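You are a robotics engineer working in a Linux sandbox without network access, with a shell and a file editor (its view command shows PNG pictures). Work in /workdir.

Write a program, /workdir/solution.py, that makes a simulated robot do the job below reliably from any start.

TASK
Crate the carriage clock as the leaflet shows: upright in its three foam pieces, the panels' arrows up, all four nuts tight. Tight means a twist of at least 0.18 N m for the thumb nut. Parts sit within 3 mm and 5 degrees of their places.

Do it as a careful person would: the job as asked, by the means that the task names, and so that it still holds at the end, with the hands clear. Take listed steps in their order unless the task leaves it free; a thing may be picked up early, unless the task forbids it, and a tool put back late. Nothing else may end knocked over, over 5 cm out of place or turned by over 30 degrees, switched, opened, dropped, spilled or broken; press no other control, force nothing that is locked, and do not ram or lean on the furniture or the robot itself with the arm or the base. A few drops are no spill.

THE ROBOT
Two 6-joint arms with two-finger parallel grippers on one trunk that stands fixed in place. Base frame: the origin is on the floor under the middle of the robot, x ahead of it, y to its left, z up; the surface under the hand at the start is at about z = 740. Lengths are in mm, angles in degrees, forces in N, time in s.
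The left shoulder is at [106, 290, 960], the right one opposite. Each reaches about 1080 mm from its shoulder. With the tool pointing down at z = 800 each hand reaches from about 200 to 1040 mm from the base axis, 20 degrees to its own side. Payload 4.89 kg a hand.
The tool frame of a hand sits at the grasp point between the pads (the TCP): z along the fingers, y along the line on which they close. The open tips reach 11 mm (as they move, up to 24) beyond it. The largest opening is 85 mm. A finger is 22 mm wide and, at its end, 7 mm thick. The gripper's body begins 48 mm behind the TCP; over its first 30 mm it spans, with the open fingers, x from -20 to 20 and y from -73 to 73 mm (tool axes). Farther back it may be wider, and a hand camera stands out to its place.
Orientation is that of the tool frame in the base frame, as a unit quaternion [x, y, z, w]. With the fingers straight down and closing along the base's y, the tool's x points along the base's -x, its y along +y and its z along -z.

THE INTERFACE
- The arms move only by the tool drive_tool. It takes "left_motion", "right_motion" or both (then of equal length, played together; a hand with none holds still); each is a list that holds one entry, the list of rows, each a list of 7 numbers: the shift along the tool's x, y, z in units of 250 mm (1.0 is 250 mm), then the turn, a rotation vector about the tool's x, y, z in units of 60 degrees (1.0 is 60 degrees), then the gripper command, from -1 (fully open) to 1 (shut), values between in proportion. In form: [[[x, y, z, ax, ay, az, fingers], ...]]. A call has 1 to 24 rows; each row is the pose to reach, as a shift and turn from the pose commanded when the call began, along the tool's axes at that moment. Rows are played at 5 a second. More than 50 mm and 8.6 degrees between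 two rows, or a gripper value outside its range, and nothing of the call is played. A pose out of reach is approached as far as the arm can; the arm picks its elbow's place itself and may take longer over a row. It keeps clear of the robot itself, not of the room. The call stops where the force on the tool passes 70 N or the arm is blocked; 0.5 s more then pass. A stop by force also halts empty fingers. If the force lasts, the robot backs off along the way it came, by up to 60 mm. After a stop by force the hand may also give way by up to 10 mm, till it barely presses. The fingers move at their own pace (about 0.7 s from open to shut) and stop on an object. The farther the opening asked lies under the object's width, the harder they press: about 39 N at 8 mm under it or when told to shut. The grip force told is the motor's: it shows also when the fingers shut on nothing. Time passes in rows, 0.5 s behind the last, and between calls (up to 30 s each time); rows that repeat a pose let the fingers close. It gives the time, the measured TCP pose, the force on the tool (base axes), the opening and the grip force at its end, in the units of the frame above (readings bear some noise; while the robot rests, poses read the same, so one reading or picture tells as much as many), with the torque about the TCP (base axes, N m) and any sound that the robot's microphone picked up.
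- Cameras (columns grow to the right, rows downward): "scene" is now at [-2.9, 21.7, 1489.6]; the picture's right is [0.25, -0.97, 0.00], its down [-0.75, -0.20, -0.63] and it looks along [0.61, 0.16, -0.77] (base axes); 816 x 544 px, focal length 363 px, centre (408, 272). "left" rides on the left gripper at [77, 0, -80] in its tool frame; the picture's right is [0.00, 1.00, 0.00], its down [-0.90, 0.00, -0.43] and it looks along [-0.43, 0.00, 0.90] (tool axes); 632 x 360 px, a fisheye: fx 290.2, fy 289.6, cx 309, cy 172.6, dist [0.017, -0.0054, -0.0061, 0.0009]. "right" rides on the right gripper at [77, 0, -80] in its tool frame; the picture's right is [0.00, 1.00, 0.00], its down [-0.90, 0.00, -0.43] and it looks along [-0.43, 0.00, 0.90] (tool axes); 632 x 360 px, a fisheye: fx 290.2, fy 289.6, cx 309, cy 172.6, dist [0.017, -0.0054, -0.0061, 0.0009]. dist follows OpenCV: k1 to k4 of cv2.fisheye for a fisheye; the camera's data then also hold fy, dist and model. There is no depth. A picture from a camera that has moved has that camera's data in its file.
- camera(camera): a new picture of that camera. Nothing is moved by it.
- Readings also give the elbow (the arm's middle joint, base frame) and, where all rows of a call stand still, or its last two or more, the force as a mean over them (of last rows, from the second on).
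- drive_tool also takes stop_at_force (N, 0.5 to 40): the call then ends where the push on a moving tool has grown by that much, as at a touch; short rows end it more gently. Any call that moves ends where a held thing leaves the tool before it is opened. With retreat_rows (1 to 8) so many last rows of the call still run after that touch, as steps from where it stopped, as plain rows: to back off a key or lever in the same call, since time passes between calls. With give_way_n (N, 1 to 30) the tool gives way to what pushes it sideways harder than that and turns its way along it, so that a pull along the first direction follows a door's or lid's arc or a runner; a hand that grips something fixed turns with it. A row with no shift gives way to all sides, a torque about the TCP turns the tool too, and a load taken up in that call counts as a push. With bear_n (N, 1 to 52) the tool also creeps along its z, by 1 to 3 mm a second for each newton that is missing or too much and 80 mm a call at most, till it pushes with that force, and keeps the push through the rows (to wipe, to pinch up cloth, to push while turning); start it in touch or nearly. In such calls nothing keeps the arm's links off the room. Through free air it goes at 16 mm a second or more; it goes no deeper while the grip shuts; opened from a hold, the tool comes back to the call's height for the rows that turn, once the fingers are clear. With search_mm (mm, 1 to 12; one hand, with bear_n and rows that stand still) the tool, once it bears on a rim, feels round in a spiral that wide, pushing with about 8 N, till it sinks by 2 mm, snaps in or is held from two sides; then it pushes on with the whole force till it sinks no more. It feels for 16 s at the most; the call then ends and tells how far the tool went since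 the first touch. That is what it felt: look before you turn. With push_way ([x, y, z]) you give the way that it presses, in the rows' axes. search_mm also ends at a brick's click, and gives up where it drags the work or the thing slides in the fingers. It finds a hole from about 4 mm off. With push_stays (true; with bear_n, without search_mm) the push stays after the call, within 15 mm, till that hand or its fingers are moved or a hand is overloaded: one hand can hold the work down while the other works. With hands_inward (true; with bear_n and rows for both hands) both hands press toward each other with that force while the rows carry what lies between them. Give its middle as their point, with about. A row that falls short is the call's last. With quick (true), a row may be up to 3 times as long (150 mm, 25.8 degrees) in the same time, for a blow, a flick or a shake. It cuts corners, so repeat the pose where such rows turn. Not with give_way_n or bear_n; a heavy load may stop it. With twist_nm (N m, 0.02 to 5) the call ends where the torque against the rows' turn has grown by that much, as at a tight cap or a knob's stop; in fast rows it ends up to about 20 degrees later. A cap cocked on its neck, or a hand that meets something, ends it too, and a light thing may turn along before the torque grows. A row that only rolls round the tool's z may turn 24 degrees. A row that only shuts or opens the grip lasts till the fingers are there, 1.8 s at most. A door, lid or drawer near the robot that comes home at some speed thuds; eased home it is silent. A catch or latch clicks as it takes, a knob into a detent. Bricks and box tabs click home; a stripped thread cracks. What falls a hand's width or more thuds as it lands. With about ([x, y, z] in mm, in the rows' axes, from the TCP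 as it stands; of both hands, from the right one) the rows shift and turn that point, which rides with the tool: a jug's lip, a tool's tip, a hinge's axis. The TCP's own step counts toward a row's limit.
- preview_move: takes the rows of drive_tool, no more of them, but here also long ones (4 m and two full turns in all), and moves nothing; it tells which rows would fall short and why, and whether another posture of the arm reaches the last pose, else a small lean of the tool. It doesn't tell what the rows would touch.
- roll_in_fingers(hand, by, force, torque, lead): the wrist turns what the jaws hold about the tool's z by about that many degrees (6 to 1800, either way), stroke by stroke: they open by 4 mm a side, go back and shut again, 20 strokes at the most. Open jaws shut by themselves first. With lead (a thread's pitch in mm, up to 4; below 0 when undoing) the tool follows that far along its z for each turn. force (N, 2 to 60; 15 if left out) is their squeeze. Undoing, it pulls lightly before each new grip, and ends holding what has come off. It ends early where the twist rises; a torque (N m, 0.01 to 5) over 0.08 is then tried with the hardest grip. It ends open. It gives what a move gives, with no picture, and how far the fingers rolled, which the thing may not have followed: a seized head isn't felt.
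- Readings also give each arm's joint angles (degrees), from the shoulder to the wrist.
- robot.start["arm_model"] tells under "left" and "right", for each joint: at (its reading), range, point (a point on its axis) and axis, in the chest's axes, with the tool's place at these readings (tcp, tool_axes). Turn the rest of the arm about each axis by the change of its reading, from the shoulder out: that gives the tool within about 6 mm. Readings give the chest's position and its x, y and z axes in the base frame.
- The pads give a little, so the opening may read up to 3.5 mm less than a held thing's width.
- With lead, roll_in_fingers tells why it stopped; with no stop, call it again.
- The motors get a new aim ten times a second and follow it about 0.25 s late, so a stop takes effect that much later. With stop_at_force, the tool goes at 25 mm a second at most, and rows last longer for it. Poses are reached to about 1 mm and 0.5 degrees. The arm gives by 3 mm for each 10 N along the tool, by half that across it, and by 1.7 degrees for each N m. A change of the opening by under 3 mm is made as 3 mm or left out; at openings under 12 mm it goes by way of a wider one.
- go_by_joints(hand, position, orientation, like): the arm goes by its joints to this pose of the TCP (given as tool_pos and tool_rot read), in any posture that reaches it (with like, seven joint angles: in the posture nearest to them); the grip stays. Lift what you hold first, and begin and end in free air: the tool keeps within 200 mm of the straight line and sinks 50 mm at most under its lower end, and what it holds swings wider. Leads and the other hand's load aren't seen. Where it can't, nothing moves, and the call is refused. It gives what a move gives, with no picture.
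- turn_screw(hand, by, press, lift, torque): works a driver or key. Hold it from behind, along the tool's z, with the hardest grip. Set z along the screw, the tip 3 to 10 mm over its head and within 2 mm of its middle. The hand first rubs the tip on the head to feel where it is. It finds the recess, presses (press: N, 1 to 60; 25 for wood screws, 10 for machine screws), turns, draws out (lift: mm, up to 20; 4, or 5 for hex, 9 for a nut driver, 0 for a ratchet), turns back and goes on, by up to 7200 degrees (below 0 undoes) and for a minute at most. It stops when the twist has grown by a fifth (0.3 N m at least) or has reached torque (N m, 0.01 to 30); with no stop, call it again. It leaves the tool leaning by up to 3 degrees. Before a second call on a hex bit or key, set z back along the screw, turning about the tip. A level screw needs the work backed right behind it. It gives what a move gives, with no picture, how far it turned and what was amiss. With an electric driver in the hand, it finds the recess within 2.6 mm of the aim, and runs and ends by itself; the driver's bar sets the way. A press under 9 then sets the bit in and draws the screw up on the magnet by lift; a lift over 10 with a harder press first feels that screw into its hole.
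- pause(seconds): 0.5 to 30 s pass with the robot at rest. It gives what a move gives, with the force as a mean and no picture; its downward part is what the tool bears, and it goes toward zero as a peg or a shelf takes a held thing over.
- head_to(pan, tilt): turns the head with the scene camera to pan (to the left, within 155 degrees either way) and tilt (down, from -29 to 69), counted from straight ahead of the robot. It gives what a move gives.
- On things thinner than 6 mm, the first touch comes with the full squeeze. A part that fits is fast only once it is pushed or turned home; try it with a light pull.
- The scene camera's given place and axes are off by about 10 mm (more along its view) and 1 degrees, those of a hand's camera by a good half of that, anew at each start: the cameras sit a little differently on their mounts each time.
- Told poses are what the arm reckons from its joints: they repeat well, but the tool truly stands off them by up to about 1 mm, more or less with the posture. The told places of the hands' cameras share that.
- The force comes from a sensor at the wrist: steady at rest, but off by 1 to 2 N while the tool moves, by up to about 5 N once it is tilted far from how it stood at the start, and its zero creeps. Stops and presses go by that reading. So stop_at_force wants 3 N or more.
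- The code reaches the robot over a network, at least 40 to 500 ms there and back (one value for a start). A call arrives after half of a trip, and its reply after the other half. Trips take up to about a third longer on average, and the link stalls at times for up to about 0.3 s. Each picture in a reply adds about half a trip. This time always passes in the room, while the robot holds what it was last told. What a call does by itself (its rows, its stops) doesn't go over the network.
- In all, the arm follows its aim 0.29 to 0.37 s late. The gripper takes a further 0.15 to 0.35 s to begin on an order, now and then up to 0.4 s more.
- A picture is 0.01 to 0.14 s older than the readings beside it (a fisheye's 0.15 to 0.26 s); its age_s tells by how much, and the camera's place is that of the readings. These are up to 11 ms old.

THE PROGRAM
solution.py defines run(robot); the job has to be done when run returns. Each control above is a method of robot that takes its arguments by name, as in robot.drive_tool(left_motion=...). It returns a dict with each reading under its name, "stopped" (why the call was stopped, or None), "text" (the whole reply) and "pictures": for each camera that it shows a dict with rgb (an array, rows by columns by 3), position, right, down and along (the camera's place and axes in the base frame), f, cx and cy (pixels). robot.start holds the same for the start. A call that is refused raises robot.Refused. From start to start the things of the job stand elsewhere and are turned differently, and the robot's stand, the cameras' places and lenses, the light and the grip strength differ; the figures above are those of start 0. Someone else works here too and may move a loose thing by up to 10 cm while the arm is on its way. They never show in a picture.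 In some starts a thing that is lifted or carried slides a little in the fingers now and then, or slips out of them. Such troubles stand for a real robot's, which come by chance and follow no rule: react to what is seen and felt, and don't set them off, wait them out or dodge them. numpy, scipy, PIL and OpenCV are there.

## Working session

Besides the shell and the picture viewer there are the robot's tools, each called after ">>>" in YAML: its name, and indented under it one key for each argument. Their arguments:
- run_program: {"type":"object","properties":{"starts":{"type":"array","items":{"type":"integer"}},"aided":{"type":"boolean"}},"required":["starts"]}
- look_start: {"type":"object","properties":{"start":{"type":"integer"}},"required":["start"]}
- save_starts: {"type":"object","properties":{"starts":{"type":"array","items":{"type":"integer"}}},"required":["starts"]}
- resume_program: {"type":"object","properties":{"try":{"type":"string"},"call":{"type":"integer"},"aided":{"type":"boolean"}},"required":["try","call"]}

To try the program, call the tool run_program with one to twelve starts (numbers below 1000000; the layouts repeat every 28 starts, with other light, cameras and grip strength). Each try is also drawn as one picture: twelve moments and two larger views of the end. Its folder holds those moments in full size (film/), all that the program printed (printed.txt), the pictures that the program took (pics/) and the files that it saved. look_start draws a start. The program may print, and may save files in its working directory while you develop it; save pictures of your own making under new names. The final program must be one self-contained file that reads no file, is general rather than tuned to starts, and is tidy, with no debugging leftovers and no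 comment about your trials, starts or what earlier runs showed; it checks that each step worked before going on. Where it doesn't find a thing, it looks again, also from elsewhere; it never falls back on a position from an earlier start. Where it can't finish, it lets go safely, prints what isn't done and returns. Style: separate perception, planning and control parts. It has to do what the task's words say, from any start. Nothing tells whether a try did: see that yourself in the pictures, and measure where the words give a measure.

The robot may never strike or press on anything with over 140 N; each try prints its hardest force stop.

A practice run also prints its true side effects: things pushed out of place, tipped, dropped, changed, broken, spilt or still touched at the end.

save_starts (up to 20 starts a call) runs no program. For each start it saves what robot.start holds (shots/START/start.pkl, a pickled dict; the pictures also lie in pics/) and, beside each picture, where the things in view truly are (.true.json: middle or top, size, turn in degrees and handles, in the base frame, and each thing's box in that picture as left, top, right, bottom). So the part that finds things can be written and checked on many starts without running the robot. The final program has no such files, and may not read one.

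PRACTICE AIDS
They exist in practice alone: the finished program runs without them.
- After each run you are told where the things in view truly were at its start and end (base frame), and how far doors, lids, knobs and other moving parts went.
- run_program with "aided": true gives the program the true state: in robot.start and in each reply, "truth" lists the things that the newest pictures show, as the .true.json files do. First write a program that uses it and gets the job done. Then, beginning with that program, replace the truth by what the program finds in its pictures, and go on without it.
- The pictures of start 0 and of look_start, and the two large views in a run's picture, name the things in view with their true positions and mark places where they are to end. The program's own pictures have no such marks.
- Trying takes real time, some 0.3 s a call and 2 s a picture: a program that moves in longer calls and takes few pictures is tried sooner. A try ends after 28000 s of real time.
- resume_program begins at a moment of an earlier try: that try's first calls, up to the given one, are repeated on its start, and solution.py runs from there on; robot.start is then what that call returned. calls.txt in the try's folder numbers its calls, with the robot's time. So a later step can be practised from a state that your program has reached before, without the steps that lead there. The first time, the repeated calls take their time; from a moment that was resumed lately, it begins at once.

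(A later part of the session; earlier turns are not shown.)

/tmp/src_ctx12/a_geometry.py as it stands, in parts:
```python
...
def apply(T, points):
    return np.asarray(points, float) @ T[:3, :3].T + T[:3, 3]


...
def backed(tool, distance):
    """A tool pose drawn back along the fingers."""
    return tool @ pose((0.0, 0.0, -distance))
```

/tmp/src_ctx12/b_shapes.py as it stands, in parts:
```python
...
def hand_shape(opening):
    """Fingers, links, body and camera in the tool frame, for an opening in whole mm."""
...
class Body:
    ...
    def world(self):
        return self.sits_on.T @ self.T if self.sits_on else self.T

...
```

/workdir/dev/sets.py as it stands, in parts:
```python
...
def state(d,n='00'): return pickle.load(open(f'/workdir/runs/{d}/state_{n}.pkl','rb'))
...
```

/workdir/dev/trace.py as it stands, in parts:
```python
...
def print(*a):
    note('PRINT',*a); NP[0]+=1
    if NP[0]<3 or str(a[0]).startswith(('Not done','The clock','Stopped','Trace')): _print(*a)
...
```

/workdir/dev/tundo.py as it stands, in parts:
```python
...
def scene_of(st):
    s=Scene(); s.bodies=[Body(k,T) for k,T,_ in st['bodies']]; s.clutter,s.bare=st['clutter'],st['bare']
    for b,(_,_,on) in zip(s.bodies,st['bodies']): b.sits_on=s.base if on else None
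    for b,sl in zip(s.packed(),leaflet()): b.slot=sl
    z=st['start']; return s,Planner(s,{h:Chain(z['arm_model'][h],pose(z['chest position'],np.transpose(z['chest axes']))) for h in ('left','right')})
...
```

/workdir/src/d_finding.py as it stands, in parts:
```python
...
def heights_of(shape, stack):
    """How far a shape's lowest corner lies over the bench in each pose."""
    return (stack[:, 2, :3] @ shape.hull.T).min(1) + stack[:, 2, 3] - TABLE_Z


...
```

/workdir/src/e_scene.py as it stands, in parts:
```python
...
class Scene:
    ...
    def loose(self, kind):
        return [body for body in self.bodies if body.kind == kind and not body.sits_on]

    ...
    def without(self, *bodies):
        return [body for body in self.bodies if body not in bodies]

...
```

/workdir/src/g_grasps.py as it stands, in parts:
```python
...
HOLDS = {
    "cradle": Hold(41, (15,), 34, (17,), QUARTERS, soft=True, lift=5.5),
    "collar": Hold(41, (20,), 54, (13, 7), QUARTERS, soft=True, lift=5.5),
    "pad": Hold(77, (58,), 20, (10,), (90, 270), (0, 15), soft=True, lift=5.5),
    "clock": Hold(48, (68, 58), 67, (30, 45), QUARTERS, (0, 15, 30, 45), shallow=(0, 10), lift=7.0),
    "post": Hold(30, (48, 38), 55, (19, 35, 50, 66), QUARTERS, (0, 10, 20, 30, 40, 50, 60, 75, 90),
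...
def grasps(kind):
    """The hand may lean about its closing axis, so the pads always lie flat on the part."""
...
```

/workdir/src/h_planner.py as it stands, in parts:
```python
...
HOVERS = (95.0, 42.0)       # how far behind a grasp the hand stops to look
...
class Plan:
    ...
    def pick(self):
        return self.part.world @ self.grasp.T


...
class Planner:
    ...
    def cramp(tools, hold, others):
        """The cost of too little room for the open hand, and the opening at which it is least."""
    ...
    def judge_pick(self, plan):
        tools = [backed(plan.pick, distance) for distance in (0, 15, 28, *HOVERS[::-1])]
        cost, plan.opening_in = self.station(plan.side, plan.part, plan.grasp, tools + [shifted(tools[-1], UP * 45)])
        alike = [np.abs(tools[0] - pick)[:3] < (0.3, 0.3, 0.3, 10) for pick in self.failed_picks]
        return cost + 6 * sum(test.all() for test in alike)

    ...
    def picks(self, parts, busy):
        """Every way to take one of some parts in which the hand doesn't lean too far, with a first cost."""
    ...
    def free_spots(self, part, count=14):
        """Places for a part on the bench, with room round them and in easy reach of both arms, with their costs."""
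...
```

```bash
cd /workdir; cat src/d_finding.py
```

```text
from c_camera import *


# ======================================================================
# Perception: finding the parts
# ======================================================================

def picture_lines(view):
    """The straight edges in a picture, as pairs of rays in the camera's frame."""
    focal, middle = view.lens.focal[0], np.array([440.0, 250.0])
    flat = grid_points(np.arange(2 * middle[1]), np.arange(2 * middle[0]))[:, ::-1] - middle
    source = view.lens.project(np.column_stack([flat, np.full(len(flat), focal)]).astype(np.float32))
    straight = cv2.remap(view.rgb, source.reshape(int(2 * middle[1]), -1, 2), None, cv2.INTER_LINEAR)
    detector = cv2.createLineSegmentDetector()
    found = [detector.detect((np.sqrt(straight[..., k] + 12.0) * 15.5).astype(np.uint8))[0] for k in (0, 2)]
    ends = np.concatenate([f.reshape(-1, 2, 2) for f in found if f is not None] + [np.zeros((0, 2, 2))]) - middle
    rays = unit(np.concatenate([ends, np.full((len(ends), 2, 1), focal)], 2))
    long = np.linalg.norm(rays[:, 0] - rays[:, 1], axis=1) * focal > 12
    return rays[long & view.clear[view.cells(view.lens.project(rays.mean(1)))]]


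def points_along(lines, count):
    shares = np.linspace(0, 1, 2 * count + 1)[1::2, None]
    return lines[:, :1] * (1 - shares) + lines[:, 1:] * shares


def line_votes(lines, views):
    """How many of the views show an edge along each line in space."""
    points = points_along(lines.astype(np.float32), 6)
    votes = np.zeros(len(lines))
    for view in views:
        pixels = view.project(points)
        nearness = view.edge_nearness(pixels, np.gradient(pixels, axis=1)) * view.clear[view.cells(pixels)]
        votes += np.clip(2.5 * nearness.mean(1) - 1, 0, 1)
    return votes


def space_lines(views):
    """Straight edges over the bench, as pairs of points: each is cut by two views and confirmed by more."""
    eyes = np.array([view.camera[:3, 3] for view in views])
    rays = [picture_lines(view) @ view.camera[:3, :3].T for view in views]
    normals = [unit(np.cross(r[:, 0], r[:, 1])) for r in rays]
    found = []
    for a, eye in enumerate(eyes):
        near = np.argsort(np.linalg.norm(eyes - eye, axis=1))[1:10]
        lines, owners = [np.zeros((0, 2, 3))], [np.zeros(0, int)]
        for b in near[:5]:
            slopes = np.einsum("aek,bk->abe", rays[a], normals[b])
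            ranges = (normals[b] @ (eyes[b] - eye))[:, None] / np.where(np.abs(slopes) > 0.06, slopes, np.inf)
            heights = eye[2] + ranges * rays[a][:, None, :, 2]
            i, j = np.nonzero(((ranges > 100) & (ranges < 800) & (heights > TABLE_Z - 6)).all(2))
            cut = eye + ranges[i, j, :, None] * rays[a][i]
            way = rays[b][j, 1] - rays[b][j, 0]
            shares = np.einsum("nek,nk->ne", unit(cut - eyes[b]) - rays[b][j, :1], way) / (way * way).sum(1)[:, None]
            overlap = np.diff(np.clip(shares, 0, 1))[:, 0] > 0.4 * np.maximum(np.ptp(shares, axis=1), 1)
            lines.append(cut[overlap])
            owners.append(i[overlap])
        lines, owners = np.concatenate(lines), np.concatenate(owners)
        votes = line_votes(lines, [views[b] for b in near])
        order = np.argsort(-votes)
        best = order[np.unique(owners[order], return_index=True)[1]]
        found += [(votes[k], lines[k]) for k in best if votes[k] > min(2.4, 0.7 * len(near))]
    lines = np.array([line for _, line in sorted(found, key=lambda f: -f[0])]).reshape(-1, 2, 3)
    return lines[distinct(np.hstack([lines.mean(1), np.abs(lines[:, 1] - lines[:, 0]) / 2]), 3.0)]


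def distinct(points, radius):
    """Indices of the points that have no earlier one within a radius."""
    pairs = cKDTree(points).query_pairs(radius, output_type="ndarray")
    return np.setdiff1d(np.arange(len(points)), pairs[:, 1])


@dataclass
class Look:
    """How a kind of thing looks, how many there are, and on what heights over the bench it is kept."""
    count: int
    colour: str
    rests: tuple = (0.0,)
    spread: tuple = RESTING
    mark: tuple = None       # a box that is white on one side only: the dial, the label
    doubt: float = 0.03      # how much merit a wrong pose can gain from reflections and shadows
    gleam: float = 0.0       # and how much more right before the camera
    leans: bool = False      # it stands on an edge, and may lean to either side


LOOKS = {
    "base": Look(1, "plywood"),
    "cradle": Look(1, "black"),
    "collar": Look(1, "white"),
    "pad": Look(1, "pink"),
    "clock": Look(1, "brass", (0.0, 38.0, 60.0), mark=block(24, 0, 26, 50, y=-22.5), doubt=0.12, gleam=0.09),
    "top": Look(1, "plywood", mark=block(76, 30, 6, 6, y=-32)),
    "bar": Look(2, "mahogany"),
    "post": Look(4, "pine", (0.0, 8.0)),
    "panel": Look(4, "plywood", (6.0,), (8, 8, 0.7, 4, 0.5, 5), leans=True),
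    "rack": Look(1, "plywood"),
    "pegboard": Look(1, "plywood"),
    "nut": Look(4, "red", doubt=0.07),
}
LIKELY, SURE = 0.45, 0.58      # merits of a find


def frames_along(ways, hints):
    """Rotations with their x along the ways and their y nearest to the hints."""
    x = unit(ways)
    y = unit(hints - x * (x * hints).sum(-1, keepdims=True))
    return np.stack([x, y, np.cross(x, y)], -1)


def place_all(stack, points):
    return points @ stack[:, :3, :3].transpose(0, 2, 1) + stack[:, None, :3, 3]


def guesses_on_lines(shape, lines, roll_step):
    """Poses that lay an edge of a shape along a line, from one of its ends."""
    ridges = np.array(shape.ridges)
    ridges = np.concatenate([ridges, ridges[:, [1, 0, 2]]])
    lines = np.concatenate([lines, lines[:, ::-1]])
    sizes, lengths = (np.linalg.norm(a[:, 1] - a[:, 0], axis=1) for a in (ridges, lines))
    i, j = np.nonzero((sizes > 22) & (lengths[:, None] > 0.45 * sizes) & (lengths[:, None] < sizes + 8))
    ours = frames_along(ridges[:, 1] - ridges[:, 0], ridges[:, 2]).transpose(0, 2, 1)
    theirs = frames_along(lines[:, 1] - lines[:, 0], np.array([0.01, 0.0, 1.0]))
    for roll in range(0, 360, roll_step):
        rots = (theirs @ rot_x(roll))[i] @ ours[j]
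        yield poses(lines[i, 0] - np.einsum("nab,nb->na", rots, ridges[j, 0]), rots)


def guesses_for_nuts(views, highest):
    """Poses of a nut, flat and tipped, wherever the views agree on red."""
    eyes = np.array([view.camera[:3, 3] for view in views])
    spots = [np.zeros((0, 3))]
    for view in views:
        pixels = np.argwhere(cv2.erode((view.mask("red") & view.clear).astype(np.uint8), np.ones((5, 5))))[::5, ::-1]
        spots += [view.hits_plane(pixels, z) for z in np.arange(TABLE_Z + 7, highest + 15, 7)]
    spots = np.unique(np.rint(np.concatenate(spots) / 3.5), axis=0) * 3.5
    spots = spots[np.linalg.norm(spots[:, None, :2] - eyes[:, :2], axis=2).min(1) < 300]
    spots = spots[colour_share(spots[:, None] + grid_points((-5, 5), (-5, 5), (0,)), views, "red") > 0.6]
    for tip, heading in [(0, 0)] + list(itertools.product(range(25, 180, 22), range(0, 360, 30))):
        rot = rot_z(heading) @ rot_y(tip)
        yield poses(spots - rot @ SHAPES["nut"].centre, rot)


def heights_of(shape, stack):
    """How far a shape's lowest corner lies over the bench in each pose."""
    return (stack[:, 2, :3] @ shape.hull.T).min(1) + stack[:, 2, 3] - TABLE_Z


def set_down(kind, stack):
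    """Poses that are nearly those of a thing as it is kept, made so exactly; and which these are."""
    shape, look = SHAPES[kind], LOOKS[kind]
    if kind in FLIPS:
        stack = np.where(stack[:, 2:3, 2:3] < 0, stack @ FLIPS[kind], stack)
    level, along = stack.copy(), stack[:, :3, 0] * (1, 1, 0)
    leaning = look.leans & (np.abs(stack[:, 2, 1:2]) > math.sin(math.radians(3)))
    level[:, :3, :3] = frames_along(along, np.where(leaning, stack[:, :3, 1], np.cross(UP, along)))
    level[:, :3, 3] += (stack[:, :3, :3] - level[:, :3, :3]) @ (shape.bounds[1] * UP)
    heights = TABLE_Z + np.array(look.rests) - shape.bounds[0, 2]
    level[:, 2, 3] = heights[np.abs(stack[:, 2, 3, None] - heights).argmin(1)]
    kept = (level[:, :3, 2] * stack[:, :3, 2]).sum(1) > math.cos(math.radians(8))
    kept &= (level[:, 2, 2] > math.cos(math.radians(20))) & (np.abs(level - stack)[:, 2, 3] < 9)
    return np.where(kept[:, None, None], level, stack), kept


def inside_share(points, bodies, margin):
    """For each set of points in a stack: the share that lies in the bodies, or within a margin of them."""
    flat = points.reshape(-1, 3)
    inside = np.zeros(len(flat), bool)
    for body in bodies:
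        local = apply(inv(body.world), flat)
        near = within(local, body.shape.bounds, margin)
        inside[near] |= box_distance(local[near], body.shape.solids) < margin
    return inside.reshape(points.shape[:-1]).mean(-1)


def climb(body, views, spread, rounds=(1.0, 0.6, 0.3), count=300, riders=()):
    """Move a body to the pose with the most edge votes among random ones around it, ever nearer."""
    random = np.random.default_rng(1)
    pivot = pose(body.shape.centre)
    shapes = [(body.shape, pose())] + [(rider.shape, rider.T) for rider in riders]
    for scale in rounds:
        twists = random.normal(size=(count, 6)) * spread * scale * (np.arange(count) > 0)[:, None]
        moves = pivot @ poses(twists[:, :3], spin(twists[:, 3:])) @ inv(pivot)
        votes = sum(edge_votes(shape, body.pose_in(view) @ moves @ T, view, 90)[0]
                    for view in views for shape, T in shapes)
        body.T = body.T @ moves[votes.argmax()]


def best_views(body, views, count):
    """The nearest of the views that show most of a body; where its colour is missing, something may hide it."""
    def worth(view):
        cells = view.cells(view.project(apply(body.world, body.shape.inner[:20])))
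        shown = view.clear[cells] * (0.6 + 0.4 * view.mask(LOOKS[body.kind].colour)[cells])
        return shown.mean() / np.linalg.norm(body.centre - view.camera[:3, 3])
    return sorted(views, key=worth, reverse=True)[:count]


def shown_share(body, view, others):
    """How much of a body a view should show."""
    points = apply(body.world, body.shape.inner[:30])
    others = [other for other in others if other is not body]
    return (view.clear[view.cells(view.project(points))] & ~hidden(points, view, others)).mean()


def seen_share(points, colour, views, others):
    """Like colour_share for one set of points, without those that other bodies hide."""
    hits, seen = 0, 3
    for view in views:
        has, telling = view.colour_at(points[~hidden(points, view, others)], colour)
        hits, seen = hits + has.sum(), seen + telling.sum()
    return hits / seen


def merit(body, views, others, colour_needed=0.77):
    """How well edges and colour speak for a body that was just fitted."""
    points = apply(body.pose_in(views[0]), body.shape.inner[:60])
    others = [other for other in others if other is not body]
    return body.support * min(1.0, seen_share(points, LOOKS[body.kind].colour, views, others) / colour_needed)


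def groove_contrast(post, views):
    """How much a standing post's upper end differs, where its two grooves should be, from the wood beside them."""
    top = post.shape.bounds[1, 2] * np.sign(post.T[2, 2])
    spots = apply(post.T, [[(12, aside, top) for aside in (0, -8, 8)], [(aside, 12, top) for aside in (0, -8, 8)]])
    tints = np.array([sample(view.tints, view.project(spots)) for view in views])
    return np.abs(tints[:, :, :1] - tints[:, :, 1:]).sum(-1).min(-1).sum(-1).mean()


def turn_right_way(body, views, others, handicap=0.0):
    """Of the quarter turns about a body's own axis, take the one that its grooves or marks speak for."""
    mark = LOOKS[body.kind].mark
    if body.kind != "post" and not mark:
        return
    others = [other for other in others if other is not body]
    turns = [Body(body.kind, body.world @ pose(rot=rot_z(turn))) for turn in range(0, 360, 90)]
    worth = []
    for turned in turns:
        fit({}, views, others, [turned], reaches=())
        worth.append(turned.support - handicap * bool(worth))
        if mark:
            spots = apply(turned.T, grid_points(*[np.linspace(*ends, 4) for ends in np.reshape(mark, (3, 2))]))
            plain = seen_share(spots, LOOKS[body.kind].colour, views, others + [turned])
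            worth[-1] += seen_share(spots, "paper", views, others + [turned]) - plain
        elif abs(turned.T[2, 2]) > 0.9:
            worth[-1] += 0.05 * groove_contrast(turned, views)
    best = int(np.argmax(worth))
    body.T, body.support = body.T @ pose(rot=rot_z(90 * best)), turns[best].support


class Finder:
    """Finds things in a set of views; a find that was doubted before has to be so much the better."""

    def __init__(self, views, doubted=()):
        self.views, self.doubted = views, doubted
        self.lines = space_lines(views)
        self._edges = {}

    def unexplained(self, view, known):
        """Mask of the pixels that a view shows, and on which no edge of a known body lies."""
        taken = np.zeros(view.clear.shape, np.uint8)
        for body in known:
            if (body, view) not in self._edges:
                self._edges[body, view] = view.cells(visible_edges(body, view, ())[2])
            taken[self._edges[body, view]] = 1
        return view.clear & (cv2.dilate(taken, np.ones((5, 5))) == 0)

    def promise(self, kind, stack, known, count):
        """For each pose: how many of its edges the views show, above all those views that show its colour."""
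        shape, votes, seen = SHAPES[kind], np.zeros(len(stack)), np.full(len(stack), count / 2)
        points = place_all(stack, shape.inner[:count // 4])
        for view in self.views:
            near = np.linalg.norm(stack[:, :2, 3] - view.camera[:2, 3], axis=1) < 340
            weight = colour_share(points[near], [view], LOOKS[kind].colour)
            more = edge_votes(shape, stack[near], view, count, self.unexplained(view, known))
            votes[near] += more[0] * weight
            seen[near] += more[1] * (0.3 + 0.7 * weight)
        return votes / seen

    def guesses(self, kind, known, anyhow):
        """Likely poses, the best first: as things are kept, or lying anyhow and anywhere."""
        shape, colour = SHAPES[kind], LOOKS[kind].colour
        highest = 190 if anyhow else 20
        tumbles = anyhow or kind in ("post", "nut")
        if kind == "nut":
            stacks = guesses_for_nuts(self.views, TABLE_Z + highest)
        else:
            points = points_along(self.lines, 4)
            around = points[:, None] + grid_points((-4, 4), (-4, 4), (0,))[:, None]
            fresh = inside_share(points, known, 3.0) < 0.7
            fresh &= colour_share(around, self.views, colour).max(1) > 0.4
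            stacks = guesses_on_lines(shape, self.lines[fresh], 15 if tumbles else 90)
        likely = []
        for stack in stacks:
            stack, kept = set_down(kind, stack)
            heights = heights_of(shape, stack)
            stack = stack[kept | tumbles & (heights > -5) & (heights < highest)]
            likely.append(stack)
        stack = np.concatenate(likely)
        stack = stack[np.unique(np.rint(self.signature(shape, stack) / 3), axis=0, return_index=True)[1]]
        stack = stack[np.argsort(-self.promise(kind, stack, known, 24))[:6000]]
        free = inside_share(place_all(stack, shape.inner[:16]), known, -1.0) < 0.2
        stack = stack[np.argsort(-self.promise(kind, stack, known, 96) * free)[:1500]]
        return stack[distinct(self.signature(shape, stack), 5.0)]

    @staticmethod
    def signature(shape, stack):
        """Numbers that are alike for poses that fill the same room."""
        arms = stack[:, :3, :3] * (shape.bounds[1] - shape.centre)
        spread = (arms @ arms.transpose(0, 2, 1))[:, [0, 1, 2, 0, 0, 1], [0, 1, 2, 1, 2, 2]] / shape.radius
        twist = (np.abs(arms[:, :2]).sum(2) if shape.ridges else np.zeros((len(stack), 0)))
        return np.hstack([place_all(stack, shape.centre[None])[:, 0], spread, twist])

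    def settle(self, body, known, colour_needed=0.77, handicap=0.0):
        """Fit a guess to the views; tells its merit."""
        views = best_views(body, self.views, 6)
        for reaches in ((5, 3), (3, 2)):
            level, kept = set_down(body.kind, body.T[None])
            body.T = level[0]
            spread = LOOKS[body.kind].spread if kept[0] else FREE
            if reaches[0] > 3:
                climb(body, views, np.minimum(spread, (4, 4, 4, 3, 3, 3)))
            else:
                turn_right_way(body, views, known, handicap)
            fit({body: spread}, views, known, reaches=reaches)
        return merit(body, views, known, colour_needed)

    def distrust(self, body):
        """What speaks against a find: that it reaches into the bench, or was doubted before."""
        points = apply(body.T, body.shape.inner[:40])[None]
        doubts = sum(inside_share(points, [other], 3.0)[0] > 0.6 for other in self.doubted if other.kind == body.kind)
        return 0.1 * doubts + 0.04 * max(0.0, -4 - heights_of(body.shape, body.T[None])[0])

    def find(self, kind, count, known, least, anyhow=False):
        """Up to so many bodies of a kind that are not among the known ones and have some merit."""
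        tried = []

        def clashes(body, bodies):
            return inside_share(apply(body.T, body.shape.inner[:40])[None], bodies, 0.5)[0] > 0.25

        for T in self.guesses(kind, known, anyhow):
            sure = [body for worth, body in tried if worth > SURE]
            if len(sure) >= count and len(tried) > count + 1 or len(tried) > 8 + 3 * count:
                break
            body = Body(kind, T)
            if not clashes(body, sure):
                tried.append((self.settle(body, known + sure) - self.distrust(body), body))
        found = []
        self.tried = tried  # dev
        for worth, body in sorted(tried, key=lambda t: -t[0]):
            if worth > least and len(found) < count and not clashes(body, known + found):
                found.append(body)
                body.worth = worth  # dev
        return found

    def add_missing(self, bodies, kinds, least, anyhow=False):
        """Add to a list of bodies what it lacks of some kinds."""
        for kind in kinds:
            lacking = LOOKS[kind].count - sum(body.kind == kind for body in bodies)
            if lacking > 0:
                bodies += self.find(kind, lacking, bodies, least, anyhow)
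```

```bash
cd /workdir; ls runs/027_start145/*.pkl | grep state; cat dev/sets.py; grep -n "=====\|PRINT\|NO PLAN" runs/027_start145/log.txt | tail -50
```

```text
runs/027_start145/state_00.pkl
runs/027_start145/state_00_217.pkl
runs/027_start145/state_00_235.pkl
runs/027_start145/state_00_254.pkl
runs/027_start145/state_01.pkl
runs/027_start145/state_01_275.pkl
runs/027_start145/state_01_298.pkl
runs/027_start145/state_01_310.pkl
runs/027_start145/state_01_322.pkl
runs/027_start145/state_01_374.pkl
runs/027_start145/state_01_413.pkl
runs/027_start145/state_01_450.pkl
runs/027_start145/state_01_487.pkl
runs/027_start145/state_01_525.pkl
runs/027_start145/state_01_562.pkl
runs/027_start145/state_01_599.pkl
runs/027_start145/state_02.pkl
runs/027_start145/state_03.pkl
runs/027_start145/state_end.pkl
"""survey sets from traced runs"""
from show import *
import d_finding, e_scene
from e_scene import *
e_scene.note=lambda *a:None
def hands_of(d): return {int(l.split()[1]):{'l':'left','r':'right'}[l.split()[2]] for l in open(f'/workdir/runs/{d}/log.txt') if l.startswith('  view')}
def state(d,n='00'): return pickle.load(open(f'/workdir/runs/{d}/state_{n}.pkl','rb'))
def views_of(d,a,b,st=None):
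    M={h:Mount() for h in ('left','right')}
    if st:
        for h,(T,t) in st['mounts'].items(): M[h].T,M[h].tint=T,t
    hands=hands_of(d); V=[]
    for n in range(a,b+1):
        D=pickle.load(open(f'/workdir/runs/{d}/v{n:03d}.pkl','rb')); v=View(D['pic'],M[hands[n]],D['tool'],D['w']); v.name=n; v.hand=hands[n]; V.append(v)
    return V
RUNS=sorted(d.split('/')[-1] for d in glob.glob('/workdir/runs/0[12]*') if glob.glob(d+'/state_00.pkl'))
40:===== 0 cradle call 37 t 31.5 real 165
80:===== 1 clock call 58 t 113.8 real 323
122:===== 2 collar call 82 t 164.6 real 435
158:===== 3 post call 102 t 212.1 real 535
332:PRINT post: the post did not go in
354:===== 0 cradle call 217 t 396.2 real 1257
381:===== 0 cradle call 235 t 452.2 real 1366
409:===== 0 cradle call 254 t 502.1 real 1469
448:===== 1 clock call 275 t 546.6 real 1555
466:PRINT clock: the clock left the fingers
480:===== 1 clock call 298 t 586.6 real 1632
481:PRINT clock: no way was found to take the clock
495:===== 1 clock call 310 t 614.1 real 1683
496:PRINT clock: no way was found to take the clock
510:===== 1 clock call 322 t 642.2 real 1735
550:PRINT clock: no way was found to take the clock
567:===== 1 clock call 374 t 734.5 real 1922
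608:PRINT clock: no clock was found
609:===== 1 clock call 413 t 784.4 real 2039
648:PRINT clock: no clock was found
649:===== 1 clock call 450 t 840.9 real 2164
688:PRINT clock: no clock was found
689:===== 1 clock call 487 t 902.0 real 2278
729:PRINT clock: no clock was found
730:===== 1 clock call 525 t 957.0 real 2393
769:PRINT clock: no clock was found
770:===== 1 clock call 562 t 1012.0 real 2502
809:PRINT clock: no clock was found
810:===== 1 clock call 599 t 1069.3 real 2619
850:PRINT clock: no clock was found
851:PRINT Stopped: the clock could not be put in.
852:PRINT Not done: clock, collar, post, post, post, post, panel, panel, panel, panel, pad, top, bar, bar, nut, nut, nut, nut
```

```bash
cd /workdir; cat src/i_control.py; cat src/b_shapes.py | sed -n 95,238p
```

```text
from h_planner import *


# ======================================================================
# Control: the arms
# ======================================================================

ROWS_PER_CALL = 20
FELL_SHORT, LOAD_LEFT, TIGHT = "the arm fell short", "held thing left", "torque asked for"


class Link:
    """The robot's calls, and its newest readings."""

    def __init__(self, robot):
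        self.robot = robot
        self.readings = dict(robot.start)

    def call(self, name, **arguments):
        reply = getattr(self.robot, name)(**arguments)
        self.readings.update(reply)
        return reply

    def drive(self, paths, **options):
        """Play a list of tool poses for one arm or each of both; tells why it stopped early, if it did."""
        count = max(map(len, paths.values()))
        for part in np.array_split(np.arange(count), -(-count // ROWS_PER_CALL)):
            pieces = {arm: [path[min(k, len(path) - 1)] for k in part] for arm, path in paths.items()}
            motions = {f"{arm.side}_motion": [arm.rows(piece)] for arm, piece in pieces.items()}
            slight = {arm: gap(arm.commanded, piece[-1])[0] < 25 for arm, piece in pieces.items()}
            stopped = self.call("drive_tool", **motions, **options)["stopped"]
            if "bear_n" in options:
                return stopped
            for arm, piece in pieces.items():
                short = gap(arm.tool, piece[-1])
                arm.aim = piece[-1] if slight[arm] and not stopped and max(short) < 3.5 else None
                stopped = stopped or (FELL_SHORT if max(short) > 9 else None)
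            if stopped:
                return stopped
        return None


class Arm:
    """One arm with its gripper and camera."""

    def __init__(self, link, side):
        self.link, self.side = link, side
        start = link.readings
        self.chain = Chain(start["arm_model"][side], pose(start["chest position"], np.transpose(start["chest axes"])))
        self.posture = list(self.reading("joint angles"))
        self.mount = Mount()
        self.grip = -1.0
        self.load = None
        self.aim = None

    def reading(self, name):
        return self.link.readings[f"{self.side}_{name}"]

    @property
    def tool(self):
        return pose(self.reading("tool_pos"), Rotation.from_quat(self.reading("tool_rot")).as_matrix())

    @property
    def commanded(self):
        """The pose from which rows count: after a short move its aim, which the tool follows only roughly."""
        return self.tool if self.aim is None else self.aim

    @property
    def opening(self):
        return float(self.reading("grip_width"))

    def rows(self, path):
        """Rows for drive_tool; a step that is too long for one row is cut short, and made up by the next."""
        rows, last = [], self.commanded
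        for goal in path:
            distance, angle = gap(last, goal)
            last = blend(last, goal, 1 / max(1.0, distance / 49.5, angle / 8.5))
            step = inv(self.commanded) @ last
            rows.append([*map(float, step[:3, 3] / 250), *map(float, rotvec_of(step) / 60), self.grip])
        return rows

    def legs(self, waypoints, step=44.0):
        return [leg(start, goal, self.chain.turn_between(start, goal), step)
                for start, goal in zip([self.tool, *waypoints], waypoints)]

    def move(self, *waypoints, step=44.0, **options):
        """Move along straight legs, as many of them in a call as fit."""
        legs = self.legs(waypoints, step)
        while legs:
            path = legs.pop(0)
            while legs and len(path) + len(legs[0]) <= ROWS_PER_CALL:
                path += legs.pop(0)
            stopped = self.link.drive({self: path}, **options)
            if stopped:
                return stopped
        return None

    def touch(self, *stretches, force=4.0):
        """Move along stretches (goal, mm a row) until the last goal or a touch."""
        path = [self.commanded]
        for goal, step in stretches:
            start, (distance, angle) = path[-1], gap(path[-1], goal)
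            count = max(1, math.ceil(distance / step), math.ceil(angle / 6))
            path += [blend(start, goal, k / count) for k in range(1, count + 1)]
        return self.link.drive({self: path[1:]}, stop_at_force=force)

    def peck(self, goals, force, step, slack):
        """Go down to some poses in turn, each from just over the last touch; tells which is the first it gets near."""
        level = self.tool[2, 3]
        for k, goal in enumerate(goals):
            over = [(at_height(tool, level + 2.5), 2.5) for tool in (self.commanded, goal)]
            self.touch(*over, (goal, step), force=force)
            if self.tool[2, 3] > goal[2, 3] + slack and (not k or self.tool[2, 3] > level + 1):
                self.touch((goal, step), force=force)      # a rub can pass for a touch where the way turns
            level = min(level, self.tool[2, 3])
            note("  peck", self.tool[2, 3] - goal[2, 3])  # dev
            if level < goal[2, 3] + slack:
                return k
        return None

    def unwind(self):
        """Go by the joints to the middle of the arm's reach, into the posture of the start."""
        self.aim = None
        with contextlib.suppress(self.link.robot.Refused):
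            self.link.call("go_by_joints", hand=self.side, position=(self.chain.home + UP * 80).tolist(),
                           orientation=Rotation.from_matrix(DOWN).as_quat().tolist(), like=self.posture)

    def rise(self, height, step=20.0):
        return self.move(shifted(self.tool, UP * height), step=step)

    def feel_in(self, width, force=8.0):
        """Bear down on a rim and feel round for the hole."""
        self.aim = None
        self.link.drive({self: [self.tool] * 2}, bear_n=force, search_mm=width, push_way=(-self.tool[2, :3]).tolist())

    def ask_opening(self, opening):
        """Set the opening that the fingers take with the next move."""
        self.grip = float(np.clip(1 - 2 * opening / 85.0, -1, 1))

    def set_opening(self, opening):
        self.ask_opening(opening)
        if self.link.drive({self: [self.commanded] * 2}):
            self.link.drive({self: [self.commanded] * 2})

    def roll(self, angle, pitch, torque):
        self.aim = None
        reply = self.link.call("roll_in_fingers", hand=self.side, by=angle, lead=pitch, torque=torque)
        self.ask_opening(self.opening)
        return reply

    def look(self):
        picture = self.link.call("camera", camera=self.side)["pictures"][self.side]
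        return View(picture, self.mount, self.tool, self.opening)
                          self._face_width(cells[:, k] != cells[:, k + 1], planes[1], j, a))
                lo, hi = planes[0][first], planes[0][start]
                if convex:
                    self.ridges.append([np.array([t, planes[1][j], planes[2][k]]) @ axes for t in (lo, hi)] + [normals[0]])
                count = int(max(least, round((hi - lo) / step)))
                for t in np.linspace(lo, hi, 2 * count + 1)[1::2]:
                    point = np.array([t, planes[1][j], planes[2][k]]) @ axes
                    self._add_point(point, axes[0], *normals, widths, 0)

    @staticmethod
    def _face_width(is_face, plane, index, upward):
        end = index
        while is_face[end + upward]:
            end += 1 if upward else -1
        return abs(plane[end] - plane[index])


def block(length, width, z0, z1, x=0.0, y=0.0):
    return (x - length / 2, x + length / 2, y - width / 2, y + width / 2, z0, z1)


TABLE_Z = 740.0
CORNERS = [(-1, -1), (1, -1), (1, 1), (-1, 1)]
ROD_OFFSET = 68.0
ROD_XY = [(ROD_OFFSET * a, ROD_OFFSET * b) for a, b in CORNERS]
DECK_Z = 26.0
ROD_TOP_Z = 172.0
NUT_HEIGHT = 16.0


def foam(height, cuts):
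    notches = [block(23, 23, 0, height, 63 * a, 63 * b) for a, b in CORNERS]
    return Shape([block(126, 126, 0, height)], notches + cuts)


# Each part has its origin in the middle of its underside (a post: in its middle).
SHAPES = {
    "base": Shape([block(170, 170, 16, DECK_Z)]
                  + [block(40, 40, 0, 16, 64 * a, 64 * b) for a, b in CORNERS]
                  + [block(104, 10, DECK_Z, 34, y=79 * a) for a in (-1, 1)]
                  + [block(10, 104, DECK_Z, 34, x=79 * a) for a in (-1, 1)],
                  rings=[(x, y, ROD_TOP_Z, -2.8, 1) for x, y in ROD_XY],
                  rods=[(x, y, DECK_Z + 10, ROD_TOP_Z - 3, 2.8) for x, y in ROD_XY],
                  extras=[block(6, 6, DECK_Z, ROD_TOP_Z, x, y) for x, y in ROD_XY]),
    "cradle": foam(34, [block(51, 51, 12, 34)]),
    "collar": foam(54, [block(51, 51, 0, 54)]),
    "pad": foam(20, [block(30, 36, 0, 20, x=30 * a) for a in (-1, 1)]),
    "clock": Shape([block(47, 47, 0.9, 6), block(44.6, 44.6, 6, 62.5), block(47, 47, 62.5, 66.8)],
                   extras=[block(44, 44, 0, 1), block(30, 6, 66.8, 75)]),
    "post": Shape([block(30, 30, -55, 55)],
                  [block(8, 8, -55, 55), block(12, 8, -55, 55, x=15), block(8, 12, -55, 55, y=15)]),
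    "panel": Shape([block(116, 6, 0, 109)]),
    "top": Shape([block(170, 170, 0, 6), block(90, 18, 6, 20)], rings=[(x, y, 6, -4.2, 1) for x, y in ROD_XY]),
    "bar": Shape([block(170, 24, 0, 12)], rings=[(ROD_OFFSET * a, 0, 12, -4.2, 1) for a in (-1, 1)]),
    "nut": Shape(rings=[(0, 0, NUT_HEIGHT, 13.6, 1), (0, 0, NUT_HEIGHT, -3.0, 1), (0, 0, 5, 13.6, -1),
                        (0, 0, 0, 8.5, -1), (0, 0, 0, -3.0, -1)],
                 rods=[(0, 0, 6, NUT_HEIGHT, 13.6), (0, 0, 0, 4, 8.5)],
                 extras=[block(*size, 5, NUT_HEIGHT) for size in ((26, 7), (23, 13), (13, 23), (7, 26))]
                 + [block(12, 12, 0, 5)], step=2.5),
    "pegboard": Shape([block(110, 110, 0, 8)], extras=[block(6, 6, 8, 26, 34 * a, 34 * b) for a, b in CORNERS]),
    "rack": Shape([block(150, 150, 0, 6)]),
}
# A held panel is seen edge on, so that only its short edges tell where it is.
HELD_SHAPES = {"panel": Shape([block(116, 6, 0, 109)], least=14)}
# The turns upside down that leave a shape the same.
END_OVER_END = pose(rot=rot_z(90) @ rot_x(180))
FLIPS = {"post": END_OVER_END,
         **{kind: pose(2 * SHAPES[kind].centre, rot_x(180)) for kind in ("collar", "pad", "panel", "bar")}}


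def tip_reach(opening):
    """How far the finger tips reach beyond the TCP; they swing on a four-bar linkage."""
    return -32.6 + math.sqrt(57.15 ** 2 - (min(opening, 86) / 2 - 5.2) ** 2)


def both_fingers(blocks):
    return blocks + [(x0, x1, -y1, -y0, z0, z1) for x0, x1, y0, y1, z0, z1 in blocks]


@lru_cache(maxsize=None)
def hand_shape(opening):
    """Fingers, links, body and camera in the tool frame, for an opening in whole mm."""
    half, tip = opening / 2, tip_reach(opening)
    links = [(-11, 11, half, half + 7.5, tip - 42, tip),
             (-11, 11, half, half + 14, tip - 44, tip - 9),
             (-14, 14, half, half + 31, tip - 62, tip - 44),
             (-19, 19, min(half + 2, 20), (half + 104) / 2, -70, tip - 58),
             (-19, 19, 0, 73, -105, -66)]
    body = [block(40, 50, -105, -48), block(76, 44, -190, -100), block(44, 76, -190, -100),
            block(62, 62, -190, -100), (-56, -30, -16, 16, -125, -87),
            (30, 64, -6, 6, -134, -108), (62, 100, -15, 15, -125, -88)]
    return Shape(both_fingers(links) + body, step=5.0)


def pad_shape(opening):
    """The two grey finger pads as the hand's own camera sees them."""
    half, tip = opening / 2, tip_reach(opening)
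    return Shape(both_fingers([(-10.8, 10.8, half + 0.1, half + 6.9, tip - 38.2, tip - 3.4)]), step=1.5)


@dataclass(eq=False)
class Body:
    """A shape at a pose T: in the base frame, in the frame of the body it sits on, or in a hand's tool frame."""
    kind: str
    T: np.ndarray
    on_hand: bool = False
    shape: Shape = None
    sits_on: object = None
    slot: object = None           # its place on that body
    support: float = 0.0
    only_in: object = None

    def __post_init__(self):
        self.shape = self.shape or SHAPES[self.kind]

    @property
    def world(self):
        return self.sits_on.T @ self.T if self.sits_on else self.T

    def pose_in(self, view):
        return view.tool @ self.T if self.on_hand else self.world

    @property
    def centre(self):
        return apply(self.world, self.shape.centre)

    @property
    def corners(self):
        return apply(self.world, self.shape.corners)


def clearance(shape, T, bodies, enough=12.0):
    """The least gap between a shape at a pose and some bodies, negative where they overlap."""
    least = enough
    for body in bodies:
        if np.linalg.norm(apply(T, shape.centre) - body.centre) > shape.radius + body.shape.radius + enough:
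            continue
        between = inv(body.world) @ T
        for a, b, D in ((shape, body.shape, between), (body.shape, shape, inv(between))):
            points = apply(D, a.points)
            points = points[within(points, b.bounds, max(least, 0.0))]
            if len(points):
                least = min(least, float(box_distance(points, b.solids).min()))
    return least
```

```bash
cd /workdir; cat > /tmp/t1.py <<'EOF'
from tundo import *
import h_planner
for n in ('01_298','01_310','01_322'):
    s,P=scene_of(state('027_start145',n))
    print(n,[(b.kind,np.int_(b.centre),np.round(b.world[:3,2],2)) for b in s.bodies if b.kind in('clock','base','collar','cradle')])
    parts=s.loose('clock')
    if not parts: continue
    part=parts[0]
    print(np.round(part.T,2), heights_of(part.shape,part.T[None]))
    print('spots',P.free_spots(part))
    pk=sorted(P.picks(parts,'left'),key=lambda t:t[0])
    print(len(pk),len(grasps('clock')))
    for c,pl in pk[:40]:
        tools = [backed(pl.pick, d) for d in (0, 15, 28, *HOVERS[::-1])]
        cr=P.cramp(tools,HOLDS['clock'],s.without(part))
        print(round(c,1),pl.side,pl.grasp.lean,np.round(pl.pick[:3,2],2),np.round(pl.pick[:3,1],2),np.int_(pl.pick[:3,3]),cr,P.judge_pick(pl), round(apply(pl.pick,hand_shape(58).hull)[:,2].min()-740,1))
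    break
EOF
dev/py /tmp/t1.py
```

```text
01_298 [('base', array([581, 202, 825]), array([0., 0., 1.])), ('collar', array([ 480, -390,  767]), array([0., 0., 1.])), ('cradle', array([581, 203, 782]), array([0., 0., 1.])), ('clock', array([471, 318, 762]), array([ 0.41, -0.91, -0.01]))]
[[  0.01  -0.91   0.41 456.18]
 [ -0.01  -0.41  -0.91 352.75]
 [  1.     0.01  -0.01 763.17]
 [  0.     0.     0.     1.  ]] [-1.24]
spots [(np.float64(3.0277599835497013), array([570., 390., 740.])), (np.float64(3.0627072858366686), array([450., 380., 740.])), (np.float64(3.096677006828501), array([610., 390., 740.])), (np.float64(3.1011261165798993), array([420., 360., 740.])), (np.float64(3.1342567332476587), array([530., 390., 740.])), (np.float64(3.184022293995711), array([490., 380., 740.])), (np.float64(3.2174258105712603), array([420., 400., 740.])), (np.float64(3.708552521320522), array([ 620., -330.,  740.])), (np.float64(3.858043482708922), array([ 620., -370.,  740.])), (np.float64(3.956287163658959), array([550., 360., 740.])), (np.float64(4.009421457133985), array([ 620., -410.,  740.])), (np.float64(4.064427937426641), array([590., 360., 740.])), (np.float64(4.119301764271538), array([590., 420., 740.])), (np.float64(4.162230028741956), array([ 620., -450.,  740.]))]
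32 88
4.1 left -45 [-0.3   0.65 -0.7 ] [ 0.91  0.41 -0.01] [474 311 770] (inf, 0) inf 9.1
5.2 left 45 [-0.3   0.65 -0.7 ] [-0.91 -0.41  0.01] [474 311 770] (inf, 0) inf 9.1
5.8 left -45 [-0.3   0.65 -0.7 ] [ 0.91  0.41 -0.01] [474 311 780] (inf, 0) inf 19.1
5.8 left -45 [-0.3   0.65 -0.7 ] [ 0.91  0.41 -0.01] [480 298 770] (inf, 0) inf 8.9
6.7 left -30 [-0.36  0.79 -0.49] [ 0.91  0.41 -0.01] [475 310 768] (inf, 0) inf 9.0
6.8 left 45 [-0.3   0.65 -0.7 ] [-0.91 -0.41  0.01] [474 311 780] (inf, 0) inf 19.1
6.8 left 45 [-0.3   0.65 -0.7 ] [-0.91 -0.41  0.01] [480 298 770] (inf, 0) inf 8.9
7.4 left -45 [-0.3   0.65 -0.7 ] [ 0.91  0.41 -0.01] [480 297 780] (inf, 0) inf 18.9
7.5 left -30 [-0.36  0.79 -0.49] [ 0.91  0.41 -0.01] [481 297 768] (inf, 0) inf 8.8
7.8 left 30 [-0.36  0.79 -0.49] [-0.91 -0.41  0.01] [475 310 768] (inf, 0) inf -15.8
8.4 left -30 [-0.36  0.79 -0.49] [ 0.91  0.41 -0.01] [475 310 778] (inf, 0) inf 19.0
8.5 left 45 [-0.3   0.65 -0.7 ] [-0.91 -0.41  0.01] [480 297 780] (inf, 0) inf 18.9
8.5 left 30 [-0.36  0.79 -0.49] [-0.91 -0.41  0.01] [481 297 768] (inf, 0) inf -16.0
9.1 left -30 [-0.36  0.79 -0.49] [ 0.91  0.41 -0.01] [481 296 778] (inf, 0) inf 18.8
9.4 left 30 [-0.36  0.79 -0.49] [-0.91 -0.41  0.01] [475 310 778] (inf, 0) inf -5.8
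9.7 right -45 [-0.3   0.65 -0.7 ] [ 0.91  0.41 -0.01] [474 311 770] (inf, 0) inf 9.1
10.2 left 30 [-0.36  0.79 -0.49] [-0.91 -0.41  0.01] [481 296 778] (inf, 0) inf -6.0
10.7 right 45 [-0.3   0.65 -0.7 ] [-0.91 -0.41  0.01] [474 311 770] (inf, 0) inf 9.1
10.9 right -45 [-0.3   0.65 -0.7 ] [ 0.91  0.41 -0.01] [480 298 770] (inf, 0) inf 8.9
11.3 right -45 [-0.3   0.65 -0.7 ] [ 0.91  0.41 -0.01] [474 311 780] (inf, 0) inf 19.1
12.0 right 45 [-0.3   0.65 -0.7 ] [-0.91 -0.41  0.01] [480 298 770] (inf, 0) inf 8.9
12.1 right -30 [-0.36  0.79 -0.49] [ 0.91  0.41 -0.01] [475 310 768] (inf, 0) inf 9.0
12.4 right 45 [-0.3   0.65 -0.7 ] [-0.91 -0.41  0.01] [474 311 780] (inf, 0) inf 19.1
12.5 right -30 [-0.36  0.79 -0.49] [ 0.91  0.41 -0.01] [481 297 768] (inf, 0) inf 8.8
12.6 right -45 [-0.3   0.65 -0.7 ] [ 0.91  0.41 -0.01] [480 297 780] (inf, 0) inf 18.9
13.2 right 30 [-0.36  0.79 -0.49] [-0.91 -0.41  0.01] [475 310 768] (inf, 0) inf -15.8
13.6 right 30 [-0.36  0.79 -0.49] [-0.91 -0.41  0.01] [481 297 768] (inf, 0) inf -16.0
13.7 right 45 [-0.3   0.65 -0.7 ] [-0.91 -0.41  0.01] [480 297 780] (inf, 0) inf 18.9
13.8 right -30 [-0.36  0.79 -0.49] [ 0.91  0.41 -0.01] [475 310 778] (inf, 0) inf 19.0
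14.2 right -30 [-0.36  0.79 -0.49] [ 0.91  0.41 -0.01] [481 296 778] (inf, 0) inf 18.8
14.9 right 30 [-0.36  0.79 -0.49] [-0.91 -0.41  0.01] [475 310 778] (inf, 0) inf -5.8
15.2 right 30 [-0.36  0.79 -0.49] [-0.91 -0.41  0.01] [481 296 778] (inf, 0) inf -6.0
```

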